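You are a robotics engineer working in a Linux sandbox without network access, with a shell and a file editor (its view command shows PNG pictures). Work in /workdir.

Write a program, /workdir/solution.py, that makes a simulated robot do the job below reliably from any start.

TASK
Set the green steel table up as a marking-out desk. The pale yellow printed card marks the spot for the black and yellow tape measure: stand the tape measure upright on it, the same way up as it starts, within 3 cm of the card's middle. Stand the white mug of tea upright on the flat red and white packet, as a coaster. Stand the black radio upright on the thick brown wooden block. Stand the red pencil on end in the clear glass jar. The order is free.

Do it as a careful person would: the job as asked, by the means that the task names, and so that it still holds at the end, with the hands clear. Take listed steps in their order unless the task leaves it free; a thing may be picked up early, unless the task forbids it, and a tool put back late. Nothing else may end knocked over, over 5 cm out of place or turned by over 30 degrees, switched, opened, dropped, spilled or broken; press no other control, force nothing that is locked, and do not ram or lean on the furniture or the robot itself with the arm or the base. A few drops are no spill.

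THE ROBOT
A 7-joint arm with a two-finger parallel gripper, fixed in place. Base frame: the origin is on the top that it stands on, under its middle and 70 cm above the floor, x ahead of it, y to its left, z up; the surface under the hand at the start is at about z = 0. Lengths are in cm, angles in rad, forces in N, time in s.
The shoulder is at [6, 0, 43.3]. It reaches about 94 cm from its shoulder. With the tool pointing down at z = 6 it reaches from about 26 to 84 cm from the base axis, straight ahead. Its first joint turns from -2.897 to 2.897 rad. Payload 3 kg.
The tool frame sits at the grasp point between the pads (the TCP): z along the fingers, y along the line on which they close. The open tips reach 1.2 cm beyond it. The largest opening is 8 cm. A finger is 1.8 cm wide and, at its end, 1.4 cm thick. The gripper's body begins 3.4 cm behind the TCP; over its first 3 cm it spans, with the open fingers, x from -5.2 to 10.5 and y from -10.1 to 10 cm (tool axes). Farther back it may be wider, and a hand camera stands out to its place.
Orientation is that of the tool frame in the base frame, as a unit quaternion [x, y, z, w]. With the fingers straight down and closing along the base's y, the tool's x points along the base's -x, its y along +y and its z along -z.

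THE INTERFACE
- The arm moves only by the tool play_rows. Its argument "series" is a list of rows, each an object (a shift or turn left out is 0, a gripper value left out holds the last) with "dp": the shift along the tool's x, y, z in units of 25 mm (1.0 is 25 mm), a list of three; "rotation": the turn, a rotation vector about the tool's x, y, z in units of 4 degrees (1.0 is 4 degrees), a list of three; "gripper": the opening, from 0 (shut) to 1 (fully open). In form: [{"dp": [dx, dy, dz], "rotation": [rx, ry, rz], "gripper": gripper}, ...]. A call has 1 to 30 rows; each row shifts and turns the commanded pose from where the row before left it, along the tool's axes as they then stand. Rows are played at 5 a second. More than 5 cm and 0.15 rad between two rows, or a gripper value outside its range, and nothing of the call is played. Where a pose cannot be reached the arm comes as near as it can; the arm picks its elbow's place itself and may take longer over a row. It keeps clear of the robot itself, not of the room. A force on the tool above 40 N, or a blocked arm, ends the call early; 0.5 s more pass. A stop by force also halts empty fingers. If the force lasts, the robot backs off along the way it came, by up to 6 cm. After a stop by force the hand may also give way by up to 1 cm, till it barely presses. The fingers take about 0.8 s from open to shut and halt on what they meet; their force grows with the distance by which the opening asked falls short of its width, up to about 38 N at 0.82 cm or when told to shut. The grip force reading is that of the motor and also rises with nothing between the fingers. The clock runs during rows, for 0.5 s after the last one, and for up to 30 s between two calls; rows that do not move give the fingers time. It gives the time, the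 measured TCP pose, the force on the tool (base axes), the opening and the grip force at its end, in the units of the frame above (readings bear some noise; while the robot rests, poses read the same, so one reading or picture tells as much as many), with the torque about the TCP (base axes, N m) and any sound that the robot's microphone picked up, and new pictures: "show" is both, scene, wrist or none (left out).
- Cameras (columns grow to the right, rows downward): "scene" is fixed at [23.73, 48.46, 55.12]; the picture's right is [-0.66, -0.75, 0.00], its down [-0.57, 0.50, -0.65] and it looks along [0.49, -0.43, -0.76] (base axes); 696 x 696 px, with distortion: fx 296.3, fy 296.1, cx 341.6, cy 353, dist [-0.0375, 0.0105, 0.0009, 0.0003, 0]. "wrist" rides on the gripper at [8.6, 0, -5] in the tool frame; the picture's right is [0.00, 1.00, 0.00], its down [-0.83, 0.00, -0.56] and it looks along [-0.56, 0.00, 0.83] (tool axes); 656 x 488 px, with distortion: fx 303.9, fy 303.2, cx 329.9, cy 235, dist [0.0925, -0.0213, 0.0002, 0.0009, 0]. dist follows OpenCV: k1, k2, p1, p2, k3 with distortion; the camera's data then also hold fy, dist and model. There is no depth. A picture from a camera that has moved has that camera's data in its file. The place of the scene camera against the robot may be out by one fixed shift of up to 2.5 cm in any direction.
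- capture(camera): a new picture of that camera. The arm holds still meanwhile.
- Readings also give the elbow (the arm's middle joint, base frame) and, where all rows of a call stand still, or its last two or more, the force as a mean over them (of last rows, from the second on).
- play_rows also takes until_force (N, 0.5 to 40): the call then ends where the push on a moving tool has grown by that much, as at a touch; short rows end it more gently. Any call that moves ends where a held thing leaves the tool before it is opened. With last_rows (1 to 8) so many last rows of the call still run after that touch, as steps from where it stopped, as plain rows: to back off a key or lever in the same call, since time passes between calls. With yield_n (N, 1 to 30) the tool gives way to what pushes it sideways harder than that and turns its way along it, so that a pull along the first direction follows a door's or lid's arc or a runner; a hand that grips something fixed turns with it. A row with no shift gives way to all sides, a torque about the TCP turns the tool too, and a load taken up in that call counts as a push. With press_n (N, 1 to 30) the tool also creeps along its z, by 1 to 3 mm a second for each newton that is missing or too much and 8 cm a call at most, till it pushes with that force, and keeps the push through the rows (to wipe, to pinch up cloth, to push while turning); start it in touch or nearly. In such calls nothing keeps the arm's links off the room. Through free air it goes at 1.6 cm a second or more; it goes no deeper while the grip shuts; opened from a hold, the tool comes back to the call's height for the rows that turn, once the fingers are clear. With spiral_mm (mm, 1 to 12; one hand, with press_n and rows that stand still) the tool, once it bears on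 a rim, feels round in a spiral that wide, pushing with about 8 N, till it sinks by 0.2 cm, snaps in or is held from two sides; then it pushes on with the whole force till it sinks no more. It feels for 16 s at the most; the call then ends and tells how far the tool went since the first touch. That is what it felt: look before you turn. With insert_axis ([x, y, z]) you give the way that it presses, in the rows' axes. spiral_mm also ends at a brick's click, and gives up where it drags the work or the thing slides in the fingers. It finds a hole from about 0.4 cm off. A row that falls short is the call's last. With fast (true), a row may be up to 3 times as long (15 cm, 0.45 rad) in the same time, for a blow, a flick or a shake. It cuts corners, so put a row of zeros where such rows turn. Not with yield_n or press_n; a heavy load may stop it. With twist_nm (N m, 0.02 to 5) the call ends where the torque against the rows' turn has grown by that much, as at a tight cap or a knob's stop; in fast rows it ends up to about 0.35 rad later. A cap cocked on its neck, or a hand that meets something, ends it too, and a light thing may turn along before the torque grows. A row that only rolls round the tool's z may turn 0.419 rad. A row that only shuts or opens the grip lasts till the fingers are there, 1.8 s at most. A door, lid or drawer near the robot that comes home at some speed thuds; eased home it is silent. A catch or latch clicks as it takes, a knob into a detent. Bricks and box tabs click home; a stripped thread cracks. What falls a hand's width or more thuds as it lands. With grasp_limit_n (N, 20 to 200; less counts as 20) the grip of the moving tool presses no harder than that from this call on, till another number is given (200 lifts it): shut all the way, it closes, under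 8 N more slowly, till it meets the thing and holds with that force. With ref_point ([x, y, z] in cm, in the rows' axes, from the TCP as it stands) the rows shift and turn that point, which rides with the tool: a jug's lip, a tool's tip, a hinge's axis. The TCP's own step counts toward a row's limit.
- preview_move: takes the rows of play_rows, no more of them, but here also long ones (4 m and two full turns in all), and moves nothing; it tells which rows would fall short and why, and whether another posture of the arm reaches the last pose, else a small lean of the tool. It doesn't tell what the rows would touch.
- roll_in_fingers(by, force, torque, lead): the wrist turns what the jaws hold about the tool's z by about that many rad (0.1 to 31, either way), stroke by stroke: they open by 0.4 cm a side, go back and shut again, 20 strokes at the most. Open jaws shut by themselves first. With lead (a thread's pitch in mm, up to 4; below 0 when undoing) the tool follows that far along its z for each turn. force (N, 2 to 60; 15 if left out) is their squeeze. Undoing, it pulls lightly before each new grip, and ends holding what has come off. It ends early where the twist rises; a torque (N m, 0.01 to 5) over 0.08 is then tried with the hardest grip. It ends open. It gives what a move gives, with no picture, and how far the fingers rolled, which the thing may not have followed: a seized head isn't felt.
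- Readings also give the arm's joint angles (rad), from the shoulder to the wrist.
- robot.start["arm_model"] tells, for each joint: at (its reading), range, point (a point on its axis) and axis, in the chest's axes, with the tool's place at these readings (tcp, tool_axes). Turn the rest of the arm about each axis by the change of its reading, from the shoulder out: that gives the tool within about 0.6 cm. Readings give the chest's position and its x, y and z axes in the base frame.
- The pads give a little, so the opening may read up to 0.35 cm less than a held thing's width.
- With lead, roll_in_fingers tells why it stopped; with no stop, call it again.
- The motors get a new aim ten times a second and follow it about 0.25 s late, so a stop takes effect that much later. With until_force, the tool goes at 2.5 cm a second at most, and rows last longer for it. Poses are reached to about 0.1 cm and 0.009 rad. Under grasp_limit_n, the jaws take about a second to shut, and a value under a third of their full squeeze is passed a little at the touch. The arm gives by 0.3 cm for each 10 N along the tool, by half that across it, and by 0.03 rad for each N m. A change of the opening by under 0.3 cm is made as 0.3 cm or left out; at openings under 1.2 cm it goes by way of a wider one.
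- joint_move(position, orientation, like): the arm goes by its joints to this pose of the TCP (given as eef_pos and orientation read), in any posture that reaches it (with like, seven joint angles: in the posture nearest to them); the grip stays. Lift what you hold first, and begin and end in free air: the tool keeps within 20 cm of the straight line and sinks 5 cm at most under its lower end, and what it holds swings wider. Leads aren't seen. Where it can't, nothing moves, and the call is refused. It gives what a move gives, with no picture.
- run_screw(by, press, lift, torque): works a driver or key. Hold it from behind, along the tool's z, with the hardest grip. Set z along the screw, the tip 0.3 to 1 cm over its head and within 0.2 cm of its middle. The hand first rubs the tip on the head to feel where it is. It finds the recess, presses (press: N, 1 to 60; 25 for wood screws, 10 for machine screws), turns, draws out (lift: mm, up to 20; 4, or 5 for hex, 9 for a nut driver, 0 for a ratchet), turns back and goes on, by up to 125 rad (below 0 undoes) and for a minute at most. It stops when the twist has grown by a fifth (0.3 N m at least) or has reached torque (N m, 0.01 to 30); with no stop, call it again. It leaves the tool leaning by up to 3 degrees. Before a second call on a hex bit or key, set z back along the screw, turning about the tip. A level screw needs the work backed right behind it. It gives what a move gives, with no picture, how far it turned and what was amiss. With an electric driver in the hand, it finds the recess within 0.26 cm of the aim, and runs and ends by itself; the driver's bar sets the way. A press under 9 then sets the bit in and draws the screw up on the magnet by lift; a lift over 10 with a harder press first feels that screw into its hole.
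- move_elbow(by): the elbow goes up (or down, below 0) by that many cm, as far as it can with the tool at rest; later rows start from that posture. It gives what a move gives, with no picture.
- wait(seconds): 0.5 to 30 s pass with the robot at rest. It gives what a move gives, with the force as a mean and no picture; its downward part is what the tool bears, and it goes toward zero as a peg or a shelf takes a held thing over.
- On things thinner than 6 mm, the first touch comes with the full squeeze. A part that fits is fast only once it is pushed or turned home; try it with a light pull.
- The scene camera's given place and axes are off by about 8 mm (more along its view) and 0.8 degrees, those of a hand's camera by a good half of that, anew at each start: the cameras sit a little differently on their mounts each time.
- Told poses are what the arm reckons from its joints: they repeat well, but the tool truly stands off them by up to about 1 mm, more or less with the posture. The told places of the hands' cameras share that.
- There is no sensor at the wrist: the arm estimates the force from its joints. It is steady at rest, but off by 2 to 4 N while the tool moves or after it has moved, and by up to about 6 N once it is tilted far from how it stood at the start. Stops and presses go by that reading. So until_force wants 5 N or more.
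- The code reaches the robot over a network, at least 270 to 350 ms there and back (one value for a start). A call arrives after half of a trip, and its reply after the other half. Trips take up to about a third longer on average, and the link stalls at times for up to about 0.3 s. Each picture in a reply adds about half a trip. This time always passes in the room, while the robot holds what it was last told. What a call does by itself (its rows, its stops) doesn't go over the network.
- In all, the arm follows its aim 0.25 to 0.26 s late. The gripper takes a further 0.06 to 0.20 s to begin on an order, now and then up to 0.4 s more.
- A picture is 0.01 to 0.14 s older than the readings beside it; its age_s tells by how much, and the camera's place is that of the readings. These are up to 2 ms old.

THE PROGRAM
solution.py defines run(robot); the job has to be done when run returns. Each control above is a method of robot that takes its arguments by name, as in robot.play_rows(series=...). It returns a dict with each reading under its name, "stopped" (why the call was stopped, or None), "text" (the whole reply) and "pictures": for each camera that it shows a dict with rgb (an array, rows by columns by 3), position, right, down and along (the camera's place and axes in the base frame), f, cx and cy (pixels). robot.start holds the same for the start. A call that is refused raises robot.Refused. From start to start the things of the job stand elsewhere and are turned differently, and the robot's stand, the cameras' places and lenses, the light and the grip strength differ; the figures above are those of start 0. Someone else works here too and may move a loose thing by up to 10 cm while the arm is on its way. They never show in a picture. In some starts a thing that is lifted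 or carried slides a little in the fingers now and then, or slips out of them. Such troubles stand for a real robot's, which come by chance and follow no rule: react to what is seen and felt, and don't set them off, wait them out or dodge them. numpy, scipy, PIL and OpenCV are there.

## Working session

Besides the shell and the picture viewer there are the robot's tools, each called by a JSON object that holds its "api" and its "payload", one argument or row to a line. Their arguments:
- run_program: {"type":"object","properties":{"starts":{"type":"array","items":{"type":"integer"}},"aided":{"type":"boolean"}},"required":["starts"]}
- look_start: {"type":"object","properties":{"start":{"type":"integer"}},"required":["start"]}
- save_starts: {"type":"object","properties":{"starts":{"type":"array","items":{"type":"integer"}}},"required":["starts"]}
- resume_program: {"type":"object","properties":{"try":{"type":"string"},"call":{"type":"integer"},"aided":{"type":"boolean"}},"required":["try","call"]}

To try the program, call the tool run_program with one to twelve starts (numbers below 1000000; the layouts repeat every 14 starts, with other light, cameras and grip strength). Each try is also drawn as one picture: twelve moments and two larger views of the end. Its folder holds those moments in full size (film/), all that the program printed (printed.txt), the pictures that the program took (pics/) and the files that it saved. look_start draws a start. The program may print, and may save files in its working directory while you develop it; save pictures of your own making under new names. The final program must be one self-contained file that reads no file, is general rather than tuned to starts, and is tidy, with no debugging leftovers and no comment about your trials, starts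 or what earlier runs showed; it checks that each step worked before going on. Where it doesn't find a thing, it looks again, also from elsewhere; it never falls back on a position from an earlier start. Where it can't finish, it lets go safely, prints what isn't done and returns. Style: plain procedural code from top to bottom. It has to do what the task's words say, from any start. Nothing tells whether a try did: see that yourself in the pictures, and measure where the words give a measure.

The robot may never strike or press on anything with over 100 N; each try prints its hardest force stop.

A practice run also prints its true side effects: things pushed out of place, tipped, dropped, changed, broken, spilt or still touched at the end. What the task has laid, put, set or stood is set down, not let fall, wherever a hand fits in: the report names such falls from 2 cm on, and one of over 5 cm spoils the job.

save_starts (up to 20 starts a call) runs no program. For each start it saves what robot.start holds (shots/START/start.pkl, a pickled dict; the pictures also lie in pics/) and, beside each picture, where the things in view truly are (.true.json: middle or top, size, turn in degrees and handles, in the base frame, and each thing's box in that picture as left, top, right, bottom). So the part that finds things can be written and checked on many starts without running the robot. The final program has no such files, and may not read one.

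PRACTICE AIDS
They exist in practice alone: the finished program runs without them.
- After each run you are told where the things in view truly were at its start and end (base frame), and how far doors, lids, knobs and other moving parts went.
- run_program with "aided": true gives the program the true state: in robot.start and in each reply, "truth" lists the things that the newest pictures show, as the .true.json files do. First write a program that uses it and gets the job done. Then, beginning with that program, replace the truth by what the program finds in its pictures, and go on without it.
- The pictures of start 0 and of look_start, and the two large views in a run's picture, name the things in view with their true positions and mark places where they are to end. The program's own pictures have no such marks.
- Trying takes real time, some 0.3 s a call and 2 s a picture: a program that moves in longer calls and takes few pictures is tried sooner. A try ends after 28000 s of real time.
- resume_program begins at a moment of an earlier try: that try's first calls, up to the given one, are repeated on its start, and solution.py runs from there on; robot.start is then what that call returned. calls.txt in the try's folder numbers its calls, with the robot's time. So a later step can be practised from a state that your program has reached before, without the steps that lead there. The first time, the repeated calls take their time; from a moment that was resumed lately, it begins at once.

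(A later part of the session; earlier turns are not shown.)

```bash
cd /workdir && cat src/27_track.py src/60_look.py
```

```text
# ---------------------------------------------------------------------------
# Keeping track of things
# ---------------------------------------------------------------------------

THINGS = {}
SURE = set()
FACING = {}
TIMBER = 2.8

# The packet's red band looks much like the pencil, and the end of a plank like the card.
STRICT = {"pencil": 0.8, "card": 1.15}


def evidence(view, free, image, points):
    """An image's values at points of the room, and zero where they are out of sight."""
    pixels, depth = project(projection(view), points)
    return pixel_values(image, pixels) * pixel_values(free, pixels) * (depth > 2)


def settle(name, pose, views):
    """Notes a thing's place, the mug turned to where its handle is seen and the pencil with its bare tip at +x."""
    if name in ("mug", "pencil"):
        count = 120 if name == "mug" else 2
        turned = np.array([pose @ turn(z=2 * np.pi * k / count) for k in range(count)])
        score = 0.6 * FACING.get(name, np.zeros(count))
        for view in views:
            free = unhidden(view, name, THINGS, pose[2, 3])
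            if name == "pencil":
                pale = np.clip(view["colour"] @ np.float32([1, 1, 0]) - 0.25, 0, 0.3) * (likeness(view, name) < -0.9)
                score += evidence(view, free, pale, apply(turned, lattice((5.6, 5.9, 6.2), (-0.15, 0.15), (0.4,)))).sum(1)
            else:
                paint(free, projection(view), apply(pose, BODY["mug"]), 0, 1)
                handle = apply(turned, np.vstack([MUG_HANDLE + (0, side, 0) for side in (-0.45, 0.45)]))
                beyond = apply(turned, (MUG_HANDLE - (4, 0, 5.4)) * 1.6 + (4, 0, 5.4))
                seen = (evidence(view, free, likeness(view, name), handle).sum(1)
                        - evidence(view, free, np.maximum(likeness(view, name), 0), beyond).sum(1))
                score += sum(np.roll(seen, k) * (3 - abs(k)) for k in range(-2, 3))
        pose, FACING[name] = turned[np.argmax(score)], np.roll(score, -np.argmax(score))
    THINGS[name] = pose
    SURE.add(name)


def level_under(name, pose, things):
    """The height of what lies under the thing's middle."""
    spot = np.array([pose[0, 3], pose[1, 3], 1.0])
    return max([TOP[other] for other in ("block", "packet") if name in TARGET and other in things
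                and solid_distance(spot, SOLIDS[other], things[other]) < 0], default=0.0)


def standing_pencil(views):
    """The pencil's pose if the views show it standing in the jar, else None."""
    feet, heads = (apply(THINGS["jar"], lattice(*[np.arange(-size, size + 0.1, 0.6)] * 2, (z,)))
                   for size, z in ((2.4, 0.4), (4.2, 11.2)))
    feet, heads = np.repeat(feet, len(heads), 0), np.tile(heads, (len(feet), 1))
    points = feet[:, None] + np.linspace(0.1, 0.95, 9)[:, None] * (heads - feet)[:, None]
    score = sum(evidence(view, unhidden(view, "pencil", THINGS, 0.0), np.maximum(likeness(view, "pencil"), 0), points).mean(1)
                for view in views)
    best = np.argmax(score)
    if score[best] < 0.55:
        return None
    way = (heads[best] - feet[best]) / np.linalg.norm(heads[best] - feet[best])
    axis = np.cross((1, 0, 0), way)
    return shift(*feet[best] + 5.5 * way) @ turn(*axis / np.linalg.norm(axis) * np.arccos(way[0])) @ shift(z=-0.4)


def is_standing(name):
    return name == "pencil" and abs(THINGS[name][2, 0]) > 0.7


def locate(name, views, within=None, least=0.62):
    """Seeks the thing all over the table, or within that distance of its last place; true if it is found."""
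    pose = standing_pencil(views) if name == "pencil" and "jar" in THINGS else None
    if pose is not None:
        THINGS[name] = pose
        SURE.update((name, "jar"))
        return True
    for level in (0.0, TOP["packet"], TOP["block"]) if name in TARGET else (0.0,):
        fits = [fit(name, pose, views, THINGS) for pose in candidates(name, views, THINGS, level, within)
                if level_under(name, pose, THINGS) == level and not (name == "card" and on_timber(pose))]
        pose, agreed, sight = max(fits, key=lambda found: found[1] * min(found[2], 0.8), default=(None, 0, 0))
        if agreed > max(least, STRICT.get(name, 0.0)) and sight > 0.55:
            if name not in THINGS or not near(pose, THINGS[name], 1.0, 0.2):
                FACING.pop(name, None)
            settle(name, pose, views)
            return True
    return False


def track(name, views, closely=True):
    """Checks the thing against new views, seeks it nearby if they disagree, and notes whether its place is sure."""
    if name == "jar" and in_place("pencil"):
        name = "pencil"
    if name not in THINGS or is_standing(name):
        if closely:
            SURE.discard(name)
            locate(name, views)
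        return
    pose, agreed, sight = fit(name, THINGS[name], views, THINGS)
    if sight < (0.25 if closely else 0.6):
        return
    stays = near(pose, THINGS[name], 1.0, 0.2)
    if not closely and any(in_place(job) for job in TARGET if name in (job, TARGET[job])):
        # Stacked things blur into each other from afar: such a view only confirms them, or calls for a closer one.
        (SURE.add if stays and agreed > 0.52 else SURE.discard)(name)
        return
    if not (stays and agreed > (0.9 if closely else 0.7)) and locate(name, views, 18.0, max(0.62, agreed + 0.08)):
        return
    if agreed > 0.52:
        SURE.add(name)
        if closely or not stays:
            settle(name, pose, views)
    elif agreed < 0.27 or closely and name != "jar":
        SURE.discard(name)


def moved(before, slack):
    """The things that are now seen farther than the slack from where they were."""
    return {name for name, pose in THINGS.items() if name not in before or not near(before[name], pose, slack, slack / 5)}


def in_place(name):
    """Whether the thing, where it was last seen, stands well on its target."""
    if name not in THINGS or TARGET[name] not in THINGS:
        return False
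    local = np.linalg.inv(THINGS[TARGET[name]]) @ THINGS[name]
    if name == "pencil":
        return is_standing(name) and np.linalg.norm(local[:3, 3] - (0, 0, 5.7)) < 3.2
    if abs(local[2, 3] - TOP[TARGET[name]]) > 0.5:
        return False
    if name == "radio":
        return (np.abs(apply(local, lattice((-11, 11), (-3.3, 3.3), (0,)))[:, :2]) < (14, 7)).all()
    return np.linalg.norm(local[:2, 3]) < 2.2


def map_clutter(views):
    """Notes how far each cell of the map is from the loose timber that lies on the table."""
    pale, seen = 0.0, 1e-3
    for view in views:
        free = unhidden(view, None, THINGS, -1.0)
        weight = from_above(view, free, TIMBER - 0.5, 2) * sharpness(view, 2) ** 2
        pale = pale + weight * from_above(view, (view["colour"][..., 0] > 0.24).astype(np.float32), TIMBER - 0.5, 2)
        seen = seen + weight
    pale = ((pale > 0.5 * seen) & (table_cells(-3) > 0)).astype(np.uint8)
    timber = pale & cv2.dilate(cv2.morphologyEx(pale, cv2.MORPH_OPEN, np.ones((7, 7))), np.ones((7, 7)))
    TABLE["clutter"] = 2 * CELL * cv2.distanceTransform(1 - timber, cv2.DIST_L2, 5)


def on_timber(pose):
    return "clutter" in TABLE and clutter_distance(pose[:3, 3]) < 2


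def clutter_distance(points):
    cells = np.clip(np.round((points[..., :2] - CORNER) / (2 * CELL)), 0, np.array(TABLE["clutter"].shape) - 1).astype(int)
    return np.hypot(TABLE["clutter"][cells[..., 0], cells[..., 1]], np.maximum(points[..., 2] - TIMBER, 0))
# ---------------------------------------------------------------------------
# Looking round
# ---------------------------------------------------------------------------

def take_views(robot, show="both"):
    play(robot, [NOW["aim"]], show=show)
    views = {camera: read_view(camera, NOW["reply"]) for camera in NOW["reply"].get("pictures") or ()}
    NOW["view"] = views.get("wrist", NOW.get("view"))
    return list(views.values())


def look(robot, focus, show="both", held=None):
    """Takes pictures and follows all things in them, the one in focus closely; gives the views."""
    views = take_views(robot, show)
    for name in [name for name in THINGS if name not in (focus, held)]:
        track(name, views, closely=False)
    if focus:
        track(focus, views)
    return views


def sight_from(tool, name, things):
    """The share of the thing's outline that the hand camera would show with the tool at this pose."""
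    last = NOW["view"]
    view = dict(last, pose=tool @ np.linalg.inv(last["tool"]) @ last["pose"])
    points, _ = outline(projection(view), apply(things[name], BODY[name]))
    free = unhidden(view, name, things, things[name][2, 3])
    return evidence(view, free, free, points[None]).sum() / 64 if len(points) else 0.0


def lookouts(name, place, count):
    """Poses high over the table from which the hand camera would see the thing at that place, from different sides."""
    poses = np.array([shift(*place[:2, 3]) @ turn(z=azimuth(place) + yaw) @ shift(-back) @ DOWN @ turn(y=0.2)
                      for yaw, back in product(degrees(-120, 120, 30), (3, 20))])
    poses = station(poses)
    joints, reached = inverse(poses)
    eyes = apply(poses, [(8.6, 0, -5)])[:, 0]
    cost = (strain(joints) + np.linalg.norm(eyes - place[:3, 3], axis=1) / 15
            + 0.2 * np.abs(joints - NOW["reply"]["joint angles"]).max(1)
            - 5 * np.array([sight_from(pose, name, {**THINGS, name: place}) for pose in poses]))
    chosen = []
    for i in np.argsort(cost):
        if reached[i] and len(chosen) < count and all(np.linalg.norm(eyes[i] - eyes[k]) > 16 for k in chosen):
            chosen.append(i)
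    return poses[chosen]


def on_table(point, margin):
    return cv2.pointPolygonTest(TABLE["outline"].astype(np.float32), [float(value) for value in point[:2]], True) > margin


def find(robot, name):
    """Makes sure where a thing is: looks at its last place from several sides, then all over the table."""
    last = THINGS.get(name, shift(55))
    spots = [shift(*spot) for spot in lattice(np.arange(5, 100, 27), np.arange(-81, 82, 27), (0,))
             if on_table(spot, -8) and 22 < radius(shift(*spot)) < 98]
    spots.sort(key=lambda spot: np.linalg.norm(spot[:2, 3] - last[:2, 3]))
    views = []
    for place, count in [(last, 3)] * (name in THINGS) + [(spot, 1) for spot in spots]:
        for pose in lookouts(name, place, count) if name not in SURE else ():
            if name not in SURE and rise(robot) and jump(robot, pose):
                views = views[-3:] + look(robot, name, "wrist" if views else "both")
                if name not in SURE:
                    locate(name, views)
    return name in SURE


def survey(robot):
    """Sweeps the hand camera over the table, corrects the cameras' mounts, and finds the things and the clutter."""
    TABLE["outline"] = NOW["tool"][:2, 3] + ring(18, 0, 8)[:, :2]
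    views = []
    for camera in ("wrist", "scene"):
        views.append(read_view(camera, robot.start))
        outline_table(views)
    NOW["view"] = views[0]
    go(robot, [raised(NOW["aim"], max(0.0, STATION_HEIGHT - NOW["aim"][2, 3]))], gap=8.0)
    bearings = [shift(*ARM["shoulder"][:2]) @ turn(z=angle) for angle in degrees(-72, 96, 24)]
    for count in range(len(bearings)):
        ahead = [k for k, bearing in enumerate(bearings) if any(on_table(point, -6) for point in apply(bearing, lattice((45, 60, 75), (0,), (0,))))]
        if not ahead:
            break
        side = 1 if count % 2 else -1
        pose = bearings.pop(ahead[0]) @ shift(42, 0, 48) @ turn(z=0.5 * side) @ DOWN @ turn(y=0.17 + 0.13 * side)
        if jump(robot, pose):
            views += take_views(robot, "both" if count == 0 or len(ahead) == 1 else "wrist")
            outline_table(views)
    calibrate(views)
    outline_table(views)
    for name in BODY:
        locate(name, views)
    for name in BODY:
        find(robot, name)
    map_clutter(views)
```

```bash
cd /workdir && cat src/70_job.py src/50_move.py
```

```text
# ---------------------------------------------------------------------------
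# The jobs
# ---------------------------------------------------------------------------

HELD_GAP = {"mug": (0.25, 1.9), "tape": (2.6, 3.7), "pencil": (0.6, 1.6), "radio": (0.6, 1.6)}
MOST_TRIES = 12
BALKED = []


def whole_way(plan):
    """Poses from over the thing to its goal, few enough for one preview."""
    low = swing(plan, np.linspace(0, plan["step"], 9), plan["low"]) if plan["step"] else []
    high = swing(plan, np.linspace(plan["step"], 1, 9), plan["lift"])
    return [*way_out(plan["start"])[-2::-1], *low, *high, plan["place"]]


def choose_plan(robot, plans):
    """Takes the hand to the station of the best plan that the robot can follow, and gives that plan."""
    for _ in range(6):
        plans = [plan for plan in plans if not any(near(plan["start"], pose, 0.5, 0.05) for pose in BALKED)]
        if not plans or not rise(robot):
            break
        if jump(robot, way_out(plans[0]["start"])[-1]):
            for plan in [plan for plan in plans if plan["grasp"] is plans[0]["grasp"]][:3]:
                if in_reach(robot, whole_way(plan)):
                    return plan
        BALKED.append(plans[0]["start"])
    return None


def is_pinched(name):
    return NOW["reply"]["finger_gap"] > HELD_GAP[name][0]


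def is_pressed(plan):
    return plan["name"] == "pencil" and not plan["lift"]


def pick_up(robot, plan, slack):
    """Comes down on the thing, watching whether it stays where it was, and grips it; true if it is in the fingers."""
    name, before = plan["name"], dict(THINGS)
    arrived = go(robot, way_out(plan["start"])[3:1:-1], gap=0.0 if is_pressed(plan) else OPENING[name])
    for corner in (1, 0, None):
        if not arrived:
            BALKED.append(plan["start"])
            return False
        look(robot, name)
        if name not in SURE or name in moved(before, 1.2) or moved(before, slack):
            return False
        if corner is not None:
            pose = way_out(THINGS[name] @ plan["grasp"])[corner]
            arrived = go(robot, [raised(pose, 0.8 * is_pressed(plan))], 6, until_force=12)
    if is_pressed(plan):
        return go(robot, [THINGS[name] @ plan["grasp"]], 0.6)
    NOW["unladen"] = NOW["reply"]["contact_force"][2]
    if set_gap(robot, 0.0) < HELD_GAP[name][1] and (is_pinched(name) or name == "radio"):
        return True
    set_gap(robot, OPENING[name])
    SURE.discard(name)
    return False


def still_held(robot, plan):
    """Whether the thing is still in the hand; shut fingers may bear the radio, which weight or sight then shows."""
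    name = plan["name"]
    pose = NOW["tool"] @ np.linalg.inv(plan["grasp"])
    held = is_pinched(name) or is_pressed(plan) or name == "radio" and (
        NOW["unladen"] - NOW["reply"]["contact_force"][2] > 6 or fit(name, pose, take_views(robot, "wrist"), {})[1] > 0.5)
    if held:
        THINGS[name] = pose
    return held


def is_there(target, slack):
    return target in (None, "card", *SURE) or slack > 2


def carry_along(robot, plan, begin, end, height, slack):
    """Takes the held thing along a part of its way; true if it is still in the hand and nothing else has moved."""
    before = dict(THINGS)
    pieces = eased(lambda shares: swing(plan, begin + shares * (end - begin), height), 12 if height else 4)
    if not (go(robot, swing(plan, np.array([begin]), height), 6) and still_held(robot, plan)
            and travel(robot, pieces) and still_held(robot, plan)):
        return False
    look(robot, plan["target"], held=plan["name"])
    return not moved(before, slack) - {plan["name"]} and is_there(plan["target"], slack)


def has_slid(robot, plan):
    """Dips the thing toward the table, which it meets only if it has slid in the fingers; it is then to be set down."""
    if not (is_pinched(plan["name"]) and feel_down(robot, LOW - 0.7, 7)):
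        return False
    pose = NOW["tool"] @ np.linalg.inv(plan["grasp"])
    pose = raised(pose, plan["low"] - LOW - apply(pose, SURFACE[plan["name"]])[:, 2].min())
    plan.update(grasp=np.linalg.inv(pose) @ NOW["tool"], target=None)
    return True


def carry(robot, plan, slack):
    """Takes the held thing to its goal, checking the grip and the target on the way; true once it rests there."""
    name, target, before = plan["name"], plan["target"], dict(THINGS)
    plan["start"] = NOW["aim"]
    in_sight = [share for share, pose in zip(SHARES, swing(plan, SHARES, plan["low"])) if target and share <= plan["step"]
                and sight_from(pose, target, {**THINGS, name: pose @ np.linalg.inv(plan["grasp"])}) > 0.5]
    halts = sorted({0.0, *in_sight[-1:], plan["step"]})
    if not all(carry_along(robot, plan, begin, end, plan["low"], slack) for begin, end in zip(halts, halts[1:])):
        return False
    if not plan["lift"]:
        return True
    if target and plan["step"] and has_slid(robot, plan) or not carry_along(robot, plan, plan["step"], 1, plan["lift"], slack):
        return False
    offset = shift(*(THINGS[target] - before[target])[:3, 3]) if target else np.eye(4)
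    place, over = offset @ plan["place"], offset @ NOW["aim"]
    if not go(robot, [over, raised(place, min(2.2, over[2, 3] - place[2, 3]))], 8, until_force=8):
        return False
    if not (feel_down(robot, NOW["aim"][2, 3] - place[2, 3] + 1.3, 7) and (name == "radio" or is_pinched(name))):
        SURE.discard(target)
        return False
    THINGS[name] = NOW["tool"] @ np.linalg.inv(plan["grasp"])
    look(robot, target, held=name)
    return target not in moved(before, 1.5) and (target != "jar" or is_there(target, slack))


def let_go(robot, name):
    """Opens the fingers round a thing that rests on something and draws back, anew and a little aside if they catch."""
    if name == "radio":
        # Pads that still bear some of its weight would drag its bar along.
        feel_down(robot, 1.2, 11)
    rest = NOW["aim"]
    set_gap(robot, OPENING[name])
    for aside in (1.0, -1.0, 1.8, -1.8, 0.0):
        if go(robot, way_out(NOW["aim"])[1:2], 6, until_force=7):
            return
        feel_down(robot, NOW["aim"][2, 3] - rest[2, 3] + 0.4, 15)
        go(robot, [shift(*aside * rest[:2, 1], NOW["aim"][2, 3] - rest[2, 3]) @ rest], 3, until_force=15)


def plan_anew(plan, origin, onward):
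    """A new way for the thing in the hand: on to its target if that is safe, else down onto a clear spot."""
    name, target = plan["name"], plan["target"]
    here = [dict(plan, start=NOW["aim"], joints=np.array(NOW["reply"]["joint angles"]), cost=0.0)]
    plans = plan_carry(here, THINGS, target) if onward and target in SURE else []
    plans = plans or plan_carry(here, THINGS, None, [(origin, 4.0), *free_spots(name, THINGS, (0.0,))], not plan["lift"])
    return plans[0] if plans else None


def do_job(robot, name, tries):
    """One try at a job: it ends with an empty hand, and with a look at where the thing now is."""
    target = TARGET[name]
    if not (find(robot, target) and find(robot, name)) or in_place(name):
        return
    plan = choose_plan(robot, plan_job(name, THINGS)) or choose_plan(robot, plan_detour(name, THINGS))
    slack = 1.2 if tries < 5 else 3.0
    if plan is None:
        SURE.discard(name)
    if plan is None or not pick_up(robot, plan, slack):
        return
    origin, rests = THINGS[name], carry(robot, plan, slack)
    for again in range(4):
        new = not rests and still_held(robot, plan) and plan_anew(plan, origin, again < 2)
        if not new:
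            break
        plan, rests = new, carry(robot, new, slack)
    if rests or name == "radio" or not plan["lift"] or still_held(robot, plan):
        while not rests and NOW["aim"][2, 3] > plan["grasp"][2, 3]:
            rests = feel_down(robot, 4.5, 7)
        let_go(robot, name)
        THINGS[name] = plan["goal"]
    else:
        THINGS[name] = grounded(NOW["tool"] @ np.linalg.inv(plan["grasp"]))
    FACING.pop(name, None)
    SURE.clear()
    if find(robot, name) and name == "tape":
        SURE.discard(target)
        find(robot, target)


def run(robot):
    load_arm(robot.start)
    take_note(robot.start, tool_pose(robot.start))
    survey(robot)
    tries = dict.fromkeys(TARGET, 0)
    while True:
        todo = tuple(name for name in TARGET if name in THINGS and TARGET[name] in THINGS and tries[name] < MOST_TRIES)
        if all(in_place(name) for name in todo):
            todo = tuple(name for name in todo if find(robot, TARGET[name]) and find(robot, name))
        todo = tuple(name for name in todo if not in_place(name))
        if not todo:
            break
        name = min(plan_order(todo, THINGS, {})[1], key=lambda name: tries[name] // 6)
        tries[name] += 1
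        do_job(robot, name, tries[name])
    rise(robot)
    for name, target in TARGET.items():
        if not (name in SURE and in_place(name)):
            print(f"Not done: the {name} is not seen standing in its place at the {target}.")
# ---------------------------------------------------------------------------
# Moving
# ---------------------------------------------------------------------------

NOW = {}


def tool_pose(reply):
    pose = shift(*reply["eef_pos"])
    pose[:3, :3] = Rotation.from_quat(reply["orientation"]).as_matrix()
    return pose


def take_note(reply, aim):
    """Keeps a reply and the pose from which the next rows start; true if the tool is where it was sent."""
    tool = tool_pose(reply)
    arrived = not reply["stopped"] and near(tool, aim, 1.0, 0.08)
    NOW.update(reply=reply, tool=tool, aim=aim if arrived else tool)
    return arrived


def rows_through(poses, start):
    rows = []
    for before, pose in zip([start, *poses], poses):
        rows.append({"dp": ((pose[:3, 3] - before[:3, 3]) @ before[:3, :3] / 2.5).tolist(),
                     "rotation": (np.degrees(rotation_between(before, pose)) / 4).tolist()})
    return rows


def play(robot, poses, gap=None, **options):
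    """Moves the tool through the poses; true if it came to the last one without a stop."""
    rows = rows_through(poses, NOW["aim"])
    if gap is not None:
        rows[0]["gripper"] = float(np.clip(gap / 8, 0, 1))
    try:
        reply = robot.play_rows(series=rows, **options)
    except robot.Refused:
        return False
    return take_note(reply, poses[-1])


def eased(path, speed):
    """Pieces of a path, given as a function of its share, each beginning and ending at rest."""
    poses = path(np.linspace(0, 1, 9))
    length = np.linalg.norm(np.diff(poses[:, :3, 3], axis=0), axis=1).max() * 8
    angle = np.linalg.norm(rotation_between(poses[:-1], poses[1:]), axis=1).max() * 8
    rows = 1.6 * max(length, 33 * angle) / (0.2 * speed)
    count = int(rows // 27) + 1
    steps = np.arange(1, int(rows / count) + 3) / (int(rows / count) + 2)
    return [path((piece + (1 - np.cos(np.pi * steps)) / 2) / count) for piece in range(count)]


def straight(corners, speed):
    return [piece for a, b in zip(corners, corners[1:]) if not np.allclose(a, b, atol=0.003)
            for piece in eased(lambda shares: line(a, b, shares), speed)]


def travel(robot, pieces, gap=None, **options):
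    """Plays the pieces of a way in few calls; true if the tool came to its end."""
    calls = []
    for piece in pieces:
        if not calls or len(calls[-1]) + len(piece) > 30:
            calls.append([])
        calls[-1] += list(piece)
    return all(play(robot, poses, gap, **options) for poses in calls)


def go(robot, corners, speed=22.0, gap=None, **options):
    return travel(robot, straight([NOW["aim"], *corners], speed), gap, **options)


def in_reach(robot, poses):
    """Asks the robot whether it can pass through the poses from where it is."""
    try:
        return "short" not in robot.preview_move(series=rows_through(poses, NOW["aim"]))["text"]
    except robot.Refused:
        return False


def jump(robot, pose, splits=2):
    """Goes by the joints to a pose high over the table, with the elbow up; in stages if need be."""
    joints = inverse(pose[None])[0]
    try:
        reply = robot.joint_move(position=pose[:3, 3].tolist(), like=joints[0].tolist(),
                                 orientation=Rotation.from_matrix(pose[:3, :3]).as_quat().tolist())
    except robot.Refused:
        halfway = station(forward((joints + NOW["reply"]["joint angles"]) / 2)[0][0])
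        return splits > 0 and jump(robot, halfway, splits - 1) and jump(robot, pose, splits - 1)
    return take_note(reply, pose)


def rise(robot):
    """Takes the empty hand up to its station."""
    return NOW["tool"][2, 3] > STATION_HEIGHT - 3 or go(robot, way_out(NOW["aim"])[1:])


def feel_down(robot, depth, force):
    """Lowers the tool gently by at most depth; true if it met something."""
    count = min(30, int(np.ceil(depth / 0.15)))
    play(robot, line(NOW["aim"], raised(NOW["aim"], -depth), np.arange(1, count + 1) / count), until_force=force)
    return bool(NOW["reply"]["stopped"])


def set_gap(robot, gap):
    play(robot, [NOW["aim"]] * 3, gap)
    return NOW["reply"]["finger_gap"]
```

```bash
cd /workdir && cat src/30_arm.py src/40_plan.py
```

```text
# ---------------------------------------------------------------------------
# The arm's kinematics and its room to move
# ---------------------------------------------------------------------------

ARM = {}

# Each thing's bulk in its own frame: (round, middle, half size).
SOLIDS = {
    "card": [(False, (0, 0, 0.05), (6.35, 3.8, 0.05))],
    "packet": [(False, (0, 0, 1.25), (5.5, 5.5, 1.25))],
    "block": [(False, (0, 0, 3), (14, 7, 3))],
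    "jar": [(True, (0, 0, 4.5), (3.5, 3.5, 4.5))],
    "pencil": [(False, (0, 0, 0.4), (5.5, 0.65, 0.4))],
    "tape": [(False, (0, 0, 2.2), (3.6, 1.7, 2.2)), (False, (0, 0, 5.5), (2.4, 1.7, 1.2))],
    "mug": [(True, (0, 0, 4.75), (4.0, 4.0, 4.75)), (False, (5.8, 0, 5.3), (1.8, 0.8, 3.2))],
    "radio": [(False, (0, 0, 7.9), (13, 4.4, 7.9)), (False, (0, 0, 17.4), (9.6, 0.7, 1.7)),
              (False, (0, 0, 5.6), (12, 6, 1.5))],
}
STAND = [(False, (-2.5, 3.5, 5), (18, 18.5, 5.3)), (True, (6, 0, 25), (9, 9, 25)),
         (True, (-16, 16.5, 50), (5, 5, 50))]

PALM = np.vstack([
    lattice((-2.2, 0, 2.2), np.linspace(-10.1, 10.1, 9), (-3.4,)),
    lattice((-3.2, 3.2), np.linspace(-10.1, 10.1, 7), (-6.5, -10)),
    lattice((-5.2,), (-3, 0, 3), (-3.4, -6.5, -10)),
    lattice((5.5, 8, 10.5), (-2.6, 0, 2.6), (-3.4,)),
    lattice((7, 11), (-2.6, 2.6), (-6.5,)),
])


def finger_points(gap):
    half = np.vstack([lattice((-0.9, 0.9), (gap / 2, gap / 2 + 1.4), (1.2, -0.6)),
                      lattice((-1, 1), (gap / 2 + 0.6, gap / 2 + 2.6), (-2.4,))])
    return np.vstack([half, half * (1, -1, 1)])


def solid_points(name):
    """Points over the outside of a thing, in its own frame."""
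    points = []
    for is_round, middle, half in SOLIDS[name]:
        steps = [np.linspace(-h, h, int(np.ceil(h / 1.6)) + 1) for h in half]
        if is_round:
            part = np.vstack([ring(half[0], z, 12) for z in steps[2]])
        else:
            part = lattice(*steps)
            part = part[(np.abs(part) > np.array(half) - 1e-6).any(1)]
        points.append(part + middle)
    return np.vstack(points)


SURFACE = {name: solid_points(name) for name in SOLIDS}


def feet(name):
    return SURFACE[name][SURFACE[name][:, 2] < 5]


def solid_distance(points, solids, pose):
    local = (points - pose[:3, 3]) @ pose[:3, :3]
    nearest = np.full(points.shape[:-1], 50.0)
    for is_round, middle, half in solids:
        out = np.abs(local - middle)
        if is_round:
            out = np.stack([np.hypot(out[..., 0], out[..., 1]) - half[0], out[..., 2] - half[2]], -1)
        else:
            out = out - half
        nearest = np.minimum(nearest, np.linalg.norm(np.maximum(out, 0), axis=-1) + np.minimum(out.max(-1), 0))
    return nearest


def room_distance(points, things, skip=()):
    """How far points are from the stand, the clutter on the table and the things."""
    nearest = np.minimum(solid_distance(points, STAND, np.eye(4)), clutter_distance(points))
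    for name, pose in things.items():
        if name not in skip:
            nearest = np.minimum(nearest, solid_distance(points, SOLIDS[name], pose))
    return nearest


def load_arm(start):
    model = start["arm_model"]
    chest = np.eye(4)
    chest[:3, :3] = np.array(start["chest axes"], float).T
    chest[:3, 3] = start["chest position"]
    tool = np.eye(4)
    tool[:3, :3] = Rotation.from_matrix(np.array(model["tool_axes"], float).T).as_matrix()
    tool[:3, 3] = model["tcp"]
    axes = np.array(model["axis"], float) @ chest[:3, :3].T
    axes /= np.linalg.norm(axes, axis=1, keepdims=True)
    ARM.update(at=np.array(model["at"], float), range=np.array(model["range"], float), axes=axes,
               points=apply(chest, model["point"]), tool=chest @ tool,
               cross=np.array([np.cross(np.eye(3), axis) for axis in axes]))
    ARM["shoulder"] = ARM["points"][1]
    upper, fore = ARM["points"][3] - ARM["shoulder"], ARM["points"][4] - ARM["points"][3]
    ARM["span"] = np.linalg.norm(upper) + np.linalg.norm(fore)


def forward(joints):
    """Tool poses, joint points and joint axes for rows of joint angles."""
    count = len(joints)
    link = np.tile(np.eye(4), (count, 1, 1))
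    points, axes = np.empty((count, 7, 3)), np.empty((count, 7, 3))
    for i in range(7):
        axes[:, i] = link[:, :3, :3] @ ARM["axes"][i]
        points[:, i] = link[:, :3, :3] @ ARM["points"][i] + link[:, :3, 3]
        angle, cross = (joints[:, i] - ARM["at"][i])[:, None, None], ARM["cross"][i]
        step = np.tile(np.eye(4), (count, 1, 1))
        step[:, :3, :3] += np.sin(angle) * cross + (1 - np.cos(angle)) * (cross @ cross)
        step[:, :3, 3] = ARM["points"][i] - step[:, :3, :3] @ ARM["points"][i]
        link = link @ step
    return link @ ARM["tool"], points, axes


def azimuth(poses):
    return np.arctan2(poses[..., 1, 3] - ARM["shoulder"][1], poses[..., 0, 3] - ARM["shoulder"][0])


def radius(poses):
    return np.linalg.norm(poses[..., :2, 3] - ARM["shoulder"][:2], axis=-1)


def inverse(poses, joints=None, rounds=40):
    """Joint angles, with the elbow up, for tool poses; and whether they reach them."""
    low, high = ARM["range"][:, 0] + 0.04, ARM["range"][:, 1] - 0.04
    low[3] = 0.5
    if joints is None:
        middle = ARM["range"][6].mean()
        joints = np.tile([0, 0.5, 0, 1.8, 0, 0.9, 0], (len(poses), 1))
        joints[:, 0] = azimuth(poses)
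        joints[:, 6] = middle + wrap(azimuth(poses) - heading(poses, 1) + np.pi / 2 - middle)
    for step in range(rounds + 1):
        joints = np.clip(joints, low, high)
        tool, points, axes = forward(joints)
        spin = np.einsum("nij,nj->ni", tool[:, :3, :3], rotation_between(tool, poses))
        error = np.hstack([poses[:, :3, 3] - tool[:, :3, 3], 25 * spin])
        if step == rounds:
            return joints, np.linalg.norm(error, axis=1) < 0.12
        jacobian = np.concatenate([np.cross(axes, tool[:, None, :3, 3] - points), 25 * axes], 2)
        pull = np.zeros_like(joints)
        if step < rounds - 5:
            pull[:, 2], pull[:, 4] = -0.3 * joints[:, 2], -0.03 * joints[:, 4]
        error -= np.einsum("nij,ni->nj", jacobian, pull)
        normal = np.swapaxes(jacobian, 1, 2) @ jacobian + 0.6 * np.eye(6)
        change = pull + (jacobian @ np.linalg.solve(normal, error[..., None]))[..., 0]
        joints = joints + change / np.maximum(1, np.abs(change).max(1, keepdims=True) / 0.35)


def arm_balls(joints):
    """Middles and radii of balls that cover the wrist and the forearm."""
    tool, points, axes = forward(joints)
    tcp, along, elbow, wrist = tool[:, :3, 3], tool[:, :3, 2], points[:, 3], points[:, 4]
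    middles = [tcp - 13 * along, tcp - 19 * along, tcp - 25 * along, (tcp - 21 * along + wrist) / 2, wrist,
               wrist + 8 * axes[:, 5], wrist + 7 * axes[:, 5] - 9 * axes[:, 4],
               wrist + 4 * axes[:, 5] - 18 * axes[:, 4], wrist - 27 * axes[:, 4], elbow]
    return np.stack(middles, 1), np.array([5.2, 5.5, 5.5, 6, 6, 6, 5.5, 6.5, 7, 9])


def strain(joints):
    """A cost that grows toward the joints' limits and toward a stretched arm."""
    margin = np.minimum(joints - ARM["range"][:, 0], ARM["range"][:, 1] - joints)
    return (12 * (np.maximum(0.45 - margin, 0) ** 2).sum(1) + 6 * np.maximum(1.1 - joints[:, 3], 0) ** 2
            + 0.1 * joints[:, 4] ** 2)


def clearance(poses, joints, things, name, grasps=None, target=None):
    """The least room round the hand and the arm, and round the held thing if grasps are given."""
    others = {key: pose for key, pose in things.items() if key not in (name, "card")}
    palm, (middles, radii) = apply(poses, PALM), arm_balls(joints)
    middles, radii = middles[:, :-2], radii[:-2] + 0.5
    rooms = [room_distance(palm, others), palm[..., 2], room_distance(middles, others) - radii, middles[..., 2] - radii,
             room_distance(apply(poses, finger_points(OPENING[name])), others) + 0.4]
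    if grasps is not None:
        # A thing that stands close by something may stay that close while it leaves.
        held, resting = apply(poses @ np.linalg.inv(grasps), SURFACE[name]), apply(things[name], SURFACE[name])
        leaving = np.maximum(1 - np.linalg.norm((held - resting)[..., :2], axis=-1) / 4, 0)
        allowance = np.maximum(1.5 - room_distance(resting, others, (target,)), 0)
        rooms.append(room_distance(held, others, (target,)) + leaving * allowance)
    elif name in things:
        rooms += [3 * solid_distance(palm, SOLIDS[name], things[name]) - 1,
                  solid_distance(middles, SOLIDS[name], things[name]) - radii]
    return np.hstack(rooms).min(1)
# ---------------------------------------------------------------------------
# Choosing grasps, places and the ways between them
# ---------------------------------------------------------------------------

TARGET = {"mug": "packet", "tape": "card", "pencil": "jar", "radio": "block"}
TOP = {"block": 6.0, "packet": 2.5, "card": 0.1, "jar": 0.4}
OPENING = {"radio": 3.6, "mug": 3.2, "tape": 6.2, "pencil": 2.9}
HOVER = 9.0
STATION_HEIGHT = 40.0
LEAST_ROOM = 0.5

# Things are carried low, so that a slip does little harm; each has a cost per cm of way and cm of further height.
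LOW = 1.5
FALL_COST = {"mug": 0.03, "tape": 0.03, "pencil": 0.004, "radio": 0.002}
SHARES = np.linspace(0, 1, 17)


def degrees(first, last, step):
    return np.radians(np.arange(first, last + 1, step))


def tip_depth(tilt):
    """How far the fingertips reach below the TCP when the tool tilts about the line on which they close."""
    return 1.2 * np.cos(tilt) + 0.9 * abs(np.sin(tilt))


def grasp_choices(name):
    """Tool poses in the thing's frame, each with a cost."""
    choices = []
    if name == "tape":
        # Fingers that come a little askew turn it straight as they shut.
        for flip, skew, pitch in product((0, np.pi), degrees(-24, 24, 8), degrees(-55, 55, 5)):
            grasp = shift(z=3.2) @ turn(z=flip + skew) @ DOWN @ turn(y=pitch) @ shift(z=-1.3)
            choices.append((grasp, abs(pitch) + 10 * abs(skew)))
    elif name == "radio":
        # Where there is room the fingers shut under the bar, which then hangs on them; else they pinch it.
        for along, flip, pitch, roll in product((0, -1.5, 1.5), (0, np.pi), degrees(-5, 10, 5), degrees(-15, 15, 5)):
            depth = 2.6 - tip_depth(pitch) - 2.4 * abs(roll)
            grasp = shift(along, 0, 18.4) @ turn(z=flip) @ turn(x=roll) @ shift(z=-depth) @ DOWN @ turn(y=pitch)
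            choices.append((grasp, abs(along) + 3 * abs(pitch) + 14 * abs(roll)))
        for flip, pitch, roll in product((0, np.pi), degrees(-10, 20, 5), degrees(-30, 30, 10)):
            grasp = shift(z=18.4) @ turn(z=flip) @ turn(x=roll) @ DOWN @ turn(y=pitch) @ shift(z=0.3 - abs(pitch))
            choices.append((grasp, 16 + 2 * abs(pitch) + 5 * abs(roll)))
    elif name == "mug":
        for spot, flip, pitch in product(degrees(45, 315, 15), (0, np.pi), degrees(-40, 40, 10)):
            grasp = turn(z=spot) @ shift(3.75, 0, 9.5) @ turn(z=np.pi / 2 + flip) @ DOWN
            depth = 2.3 - 2.1 * abs(pitch)
            choices.append((grasp @ shift(-0.3 * pitch, 0, depth) @ turn(y=pitch), 4 * abs(pitch)))
    elif name == "pencil":
        for end, flip, lean in product((0, np.pi), (0, np.pi), degrees(0, 35, 5)):
            grasp = turn(z=end) @ shift(4.4 + np.sin(lean), 0, tip_depth(lean) + 0.17) @ turn(y=lean) @ turn(z=flip) @ DOWN
            choices.append((grasp, end / 2 + 3 * abs(lean - 0.3)))
    return choices


def slide_choices(name):
    """Holds by which a thing can be slid out of a tight spot: the mug's handle, or shut fingertips on the pencil."""
    choices = []
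    if name == "mug":
        for flip, lean, back in product((0, np.pi), degrees(30, 80, 5), (0, 0.4, 0.8)):
            grasp = shift(7.2, 0, 6.2) @ turn(y=lean) @ shift(z=back) @ turn(z=flip) @ DOWN
            choices.append((grasp, abs(lean - 0.9) + 2 * back ** 2))
    elif name == "pencil":
        for along, yaw, lean in product((-5.1, -2.5, 0, 2.5, 5.1), degrees(0, 340, 20), degrees(-44, 44, 11)):
            edge = 1.2 * np.sin(lean) - 0.9 * np.sign(lean) * np.cos(lean)
            grasp = shift(along) @ turn(z=yaw) @ shift(edge, 0, 0.6 + tip_depth(lean)) @ turn(y=lean) @ DOWN
            choices.append((grasp, abs(lean) + 0.1 * abs(along)))
    return choices


def goal_choices(name, target_pose, grasp):
    """Poses in which the thing may end on its target, each with a cost."""
    base = target_pose @ shift(z=TOP[TARGET[name]])
    if name == "radio":
        return [(base @ shift(x, y) @ turn(z=flip + yaw), abs(x) + abs(y) + 12 * abs(yaw))
                for x, y, flip, yaw in product((0, -1.5, 1.5), (0, -1.5, 1.5), (0, np.pi), degrees(-7, 7, 7))
                if not (y and yaw)]
    upright = np.eye(4)
    if name == "pencil":
        upright = shift(z=5.5) @ turn(y=-np.sign(grasp[0, 3]) * np.pi / 2) @ shift(z=-0.4)
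    return [(base @ turn(z=yaw) @ upright, 0.0) for yaw in degrees(0, 345, 15)]


def raised(poses, by):
    poses = poses.copy()
    poses[..., 2, 3] += by
    return poses


def backed_off(poses, by):
    """The poses drawn back, half upward and half along the fingers."""
    way = np.array([0, 0, 1.0]) - poses[..., :3, 2]
    poses = poses.copy()
    poses[..., :3, 3] += by * way / np.linalg.norm(way, axis=-1, keepdims=True)
    return poses


def station(poses):
    """The poses lifted clear of everything and drawn in to an easy reach."""
    scale = np.clip(radius(poses), 42, 66) / radius(poses)
    poses = poses.copy()
    poses[..., :2, 3] = ARM["shoulder"][:2] + (poses[..., :2, 3] - ARM["shoulder"][:2]) * scale[..., None]
    poses[..., 2, 3] = STATION_HEIGHT
    return poses


def way_out(pose):
    """Corners of the empty hand's way from a grasp up to its station."""
    corners = [pose, backed_off(pose, 4.2)]
    for height in (pose[2, 3] + HOVER, 27.0):
        step = max(0.0, height - corners[-1][2, 3])
        corner = backed_off(corners[-1], step)
        inward = 0.4 * step * np.clip((radius(corner) - 70) / 8, 0, 1) * (corner[2, 3] > 18)
        corner[:2, 3] -= inward * (corner[:2, 3] - ARM["shoulder"][:2]) / radius(corner)
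        corners.append(corner)
    return corners + [station(corners[-1])]


def line(a, b, shares):
    spin = rotation_between(a, b)
    poses = np.tile(a, (len(shares), 1, 1))
    poses[:, :3, :3] = a[:3, :3] @ Rotation.from_rotvec(np.outer(shares, spin)).as_matrix()
    poses[:, :3, 3] += np.outer(shares, b[:3, 3] - a[:3, 3])
    return poses


def sample(corners, count=3):
    return np.vstack([line(a, b, np.arange(1, count + 1) / count) for a, b in zip(corners, corners[1:])])


def swing(plan, shares, height):
    """Tool poses along a plan's way round the robot, with the held thing's underside at that height."""
    a, b = plan["start"], plan["place"]
    yaw = plan["yaw"] + wrap(heading(b, 1) - heading(a, 1) - plan["yaw"])
    poses = line(a, turn(z=-yaw) @ b, shares)
    poses[:, :3, :3] = Rotation.from_rotvec(np.outer(shares, (0, 0, yaw))).as_matrix() @ poses[:, :3, :3]
    angle = azimuth(a) + shares * (azimuth(b) - azimuth(a))
    reach = radius(a) + shares * (radius(b) - radius(a))
    poses[:, :2, 3] = ARM["shoulder"][:2] + reach[:, None] * np.stack([np.cos(angle), np.sin(angle)], 1)
    poses[:, :2, 3] += np.outer(np.sin(np.pi * shares), plan["bow"])
    return raised(poses, height - apply(poses @ np.linalg.inv(plan["grasp"]), SURFACE[plan["name"]])[..., 2].min(1))


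def bow_round(plan, things):
    """Bends a plan's way round what lies on the table; notes its length, and for how many steps it is over bare table."""
    name, options = plan["name"], []
    way = (plan["place"] - plan["start"])[:2, 3]
    aside = way[::-1] * (1, -1) / max(np.linalg.norm(way), 12.0)
    poses = swing(dict(plan, bow=np.zeros(2)), SHARES, 0.0)
    shadow = apply(poses @ np.linalg.inv(plan["grasp"]), feet(name)) * (1, 1, 0)
    for size in (0, -4, 4, -8, 8, -13, 13, -19, 19):
        bend = np.outer(np.sin(np.pi * SHARES), (*size * aside, 0))
        room = room_distance(shadow + bend[:, None], things, (name,)).min(1)
        places = poses[:, :3, 3] + bend
        reach = np.linalg.norm(places[:, :2] - ARM["shoulder"][:2], axis=1)
        if size == 0 or (reach.max() <= max(reach[0], reach[-1], 76) and reach.min() >= min(reach[0], reach[-1], 34)
                         and all(on_table(place, 6) for place in places[3:-3])):
            clear = np.append(room[1:] > np.clip(room[0] - 0.1, 0.3, 1.5), False).argmin()
            lengths = np.linalg.norm(np.diff(places[:, :2], axis=0), axis=1)
            options.append((lengths[clear:].sum() + 0.35 * abs(size), size, clear, lengths.sum()))
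    _, size, clear, length = min(options)
    plan.update(bow=size * aside, clear=clear, length=length)


def rate(poses, things, name, grasps=None, target=None):
    """Joint angles for the poses and their costs, infinite where out of reach or too tight."""
    joints, reached = inverse(poses)
    cost = np.full(len(poses), np.inf)
    if reached.any():
        room = clearance(poses[reached], joints[reached], things, name, None if grasps is None else grasps[reached], target)
        cost[reached] = np.where(room > LEAST_ROOM, strain(joints[reached]) + 0.8 * np.maximum(2.2 - room, 0) ** 2, np.inf)
    return joints, cost


def follow(paths, joints, things, name, grasps=None, target=None):
    """The room at each pose of the paths (minus infinity where the arm cannot follow), and the joint angles there."""
    rooms, postures = [], []
    for poses in np.swapaxes(paths, 0, 1):
        before = joints
        joints, reached = inverse(poses, joints, 14)
        reached &= np.abs(joints - before).max(1) < 1.0
        rooms.append(np.where(reached, clearance(poses, joints, things, name, grasps, target), -np.inf))
        postures.append(joints)
    return np.stack(rooms, 1), np.stack(postures, 1)


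def plan_picks(name, things, choices, batch=16):
    """Yields the grasps that the hand can come down to, in batches, the best first."""
    if choices:
        grasps, costs = (np.array(column) for column in zip(*choices))
        starts = things[name] @ grasps
        joints, cost = rate(starts, things, name)
        order = [i for i in np.argsort(cost + costs) if np.isfinite(cost[i])]
        for best in (order[k:k + batch] for k in range(0, len(order), batch)):
            rooms, _ = follow(np.array([sample(way_out(starts[i]), 2) for i in best]), joints[best], things, name)
            yield [dict(name=name, grasp=grasps[i], start=starts[i], joints=joints[i], cost=cost[i] + costs[i])
                   for i, room in zip(best, rooms.min(1)) if room > LEAST_ROOM]


def plan_places(picks, things, target, spots, most):
    """The easiest pairs of a pick and a place, on the target or at one of the spots."""
    name = picks[0]["name"]
    plans = [dict(pick, goal=goal, target=target, cost=pick["cost"] + cost) for pick in picks
             for goal, cost in (goal_choices(name, things[target], pick["grasp"]) if target else spots)]
    places = np.array([plan["goal"] @ plan["grasp"] for plan in plans])
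    joints, costs = rate(places, things, name, np.array([plan["grasp"] for plan in plans]), target)
    for plan, place, there, cost in zip(plans, places, joints, costs):
        twist = there[6] - plan["joints"][6]
        plan.update(place=place, cost=plan["cost"] + cost + 0.7 * abs(twist),
                    yaw=azimuth(place) - azimuth(plan["start"]) - twist)
    return sorted((plan for plan in plans if np.isfinite(plan["cost"])), key=lambda plan: plan["cost"])[:most]


def plan_carry(picks, things, target, spots=(), slide=False, most=40):
    """Ways from the picks to their places, the best first: low as far as the table is clear, then stepping up."""
    plans = plan_places(picks, things, target, spots, most) if picks else []
    if not plans:
        return []
    name, good = plans[0]["name"], []
    others = {key: pose for key, pose in things.items() if key != name}
    low = 0.0 if slide else LOW + level_under(name, things[name], things)
    for plan in plans:
        bow_round(plan, things)
    joints, held = (np.array([plan[key] for plan in plans]) for key in ("joints", "grasp"))
    rooms, joints = follow(np.array([swing(plan, SHARES, low) for plan in plans]), joints, things, name, held)
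    for plan, room, postures in zip(plans, rooms, joints):
        wanted = LEAST_ROOM if slide else min(room[0] - 0.1, 1.3)
        clear = min(plan["clear"], np.append(room[1:] > wanted, False).argmin()) * (room[0] > LEAST_ROOM)
        plan.update(low=low, step=SHARES[clear], halt=postures[clear] if clear else plan["joints"])
    if slide:
        return [dict(plan, lift=0.0) for plan in plans if plan["step"] == 1]
    lowest = max(low, LOW + {None: 0.0, "jar": 9.5}.get(target, TOP.get(target, 0.0) + 0.8))
    for lift in lowest + np.array([0, 2.4, 5, 8, 12, 17, 23]):
        costs = [plan["cost"] + (lift - LOW) * FALL_COST[name] * (6 + plan["length"] * (1 - plan["step"])) for plan in plans]
        if not plans or good and good[0]["cost"] < min(costs):
            break
        across = np.array([swing(plan, np.linspace(plan["step"], 1, 13), lift) for plan in plans])
        up = [sample([swing(plan, np.array([plan["step"]]), low)[0] if plan["step"] else plan["start"], way[0]])
              for plan, way in zip(plans, across)]
        down = [sample([way[-1], plan["place"]]) for plan, way in zip(plans, across)]
        out = [sample(way_out(plan["place"]), 2) for plan in plans]
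        joints, held = (np.array([plan[key] for plan in plans]) for key in ("halt", "grasp"))
        clear = np.ones(len(plans), bool)
        for paths, setting, margin in ((up, (things, name, held, target), 0.0), (across, (things, name, held), 0.8),
                                       (down, (things, name, held, target), 0.0), (out, (others, name), 0.0)):
            rooms, postures = follow(np.array(paths), joints, *setting)
            clear, joints = clear & (rooms.min(1) > LEAST_ROOM + margin), postures[:, -1]
        good += [dict(plan, lift=lift, cost=cost) for plan, cost, ok in zip(plans, costs, clear) if ok]
        good.sort(key=lambda plan: plan["cost"])
        plans = [plan for plan, ok in zip(plans, clear) if not ok]
    return good


def plan_job(name, things):
    """Ways to pick the thing up and set it on its target, the best first."""
    plans = []
    for picks in plan_picks(name, things, grasp_choices(name)):
        if plans and picks and plans[0]["cost"] < picks[0]["cost"] + 3.5:
            break
        plans = sorted(plans + plan_carry(picks, things, TARGET[name]), key=lambda plan: plan["cost"])
    return plans


def free_spots(name, things, yaws, most=24):
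    """Clear, well reached poses on the table near the thing, each with a cost."""
    here, choices = grounded(things[name]), []
    places = [shift(*step) @ here for step in lattice(*[np.arange(-28, 29, 4)] * 2, (0,))]
    places = [place for place in places if on_table(place[:3, 3], 16 if name == "radio" else 8)]
    for yaw in yaws if places else ():
        spots = np.array(places) @ turn(z=yaw)
        room = room_distance(apply(spots, feet(name)), things, (name,)).min(1)
        cost = (0.16 * np.linalg.norm(spots[:, :2, 3] - here[:2, 3], axis=1) + 0.3 * np.maximum(8 - room, 0)
                + 0.3 * np.maximum(np.abs(radius(spots) - 58) - 18, 0) + 0.3 * abs(yaw))
        choices += [(spots[i], cost[i]) for i in np.argsort(cost) if room[i] > 1.5][:most // len(yaws) + 4]
    return choices


def plan_detour(name, things):
    """A way to carry or slide a thing to a spot from which its job can be done."""
    for choices, yaws, slide in ((grasp_choices(name), degrees(-90, 90, 45), False), (slide_choices(name), (0.0,), True)):
        picks = next(filter(None, plan_picks(name, things, choices, 8)), [])
        spots, tried = free_spots(name, things, yaws), []
        for plan in plan_carry(picks, things, None, spots, slide, 80) if spots else ():
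            if len(tried) < 10 and not any(near(plan["goal"], goal, 5, 0.5) for goal in tried):
                tried.append(plan["goal"])
                if plan_job(name, {**things, name: plan["goal"]}):
                    return [plan]
    return []


def plan_order(todo, things, known):
    """The cost of the easiest order of the jobs, the pencil early, and that order; known holds what is worked out already."""
    if todo and todo not in known:
        options = []
        for name in todo:
            plans = plan_job(name, things)
            goal = plans[0]["goal"] if plans else goal_choices(name, things[TARGET[name]], shift(1))[0][0]
            cost, rest = plan_order(tuple(other for other in todo if other != name), {**things, name: goal}, known)
            waiting = 0.8 * ("pencil" in rest)
            options.append((cost + waiting + (plans[0]["cost"] if plans else 40), [name, *rest]))
        known[todo] = min(options)
    return known.get(todo, (0.0, []))
```

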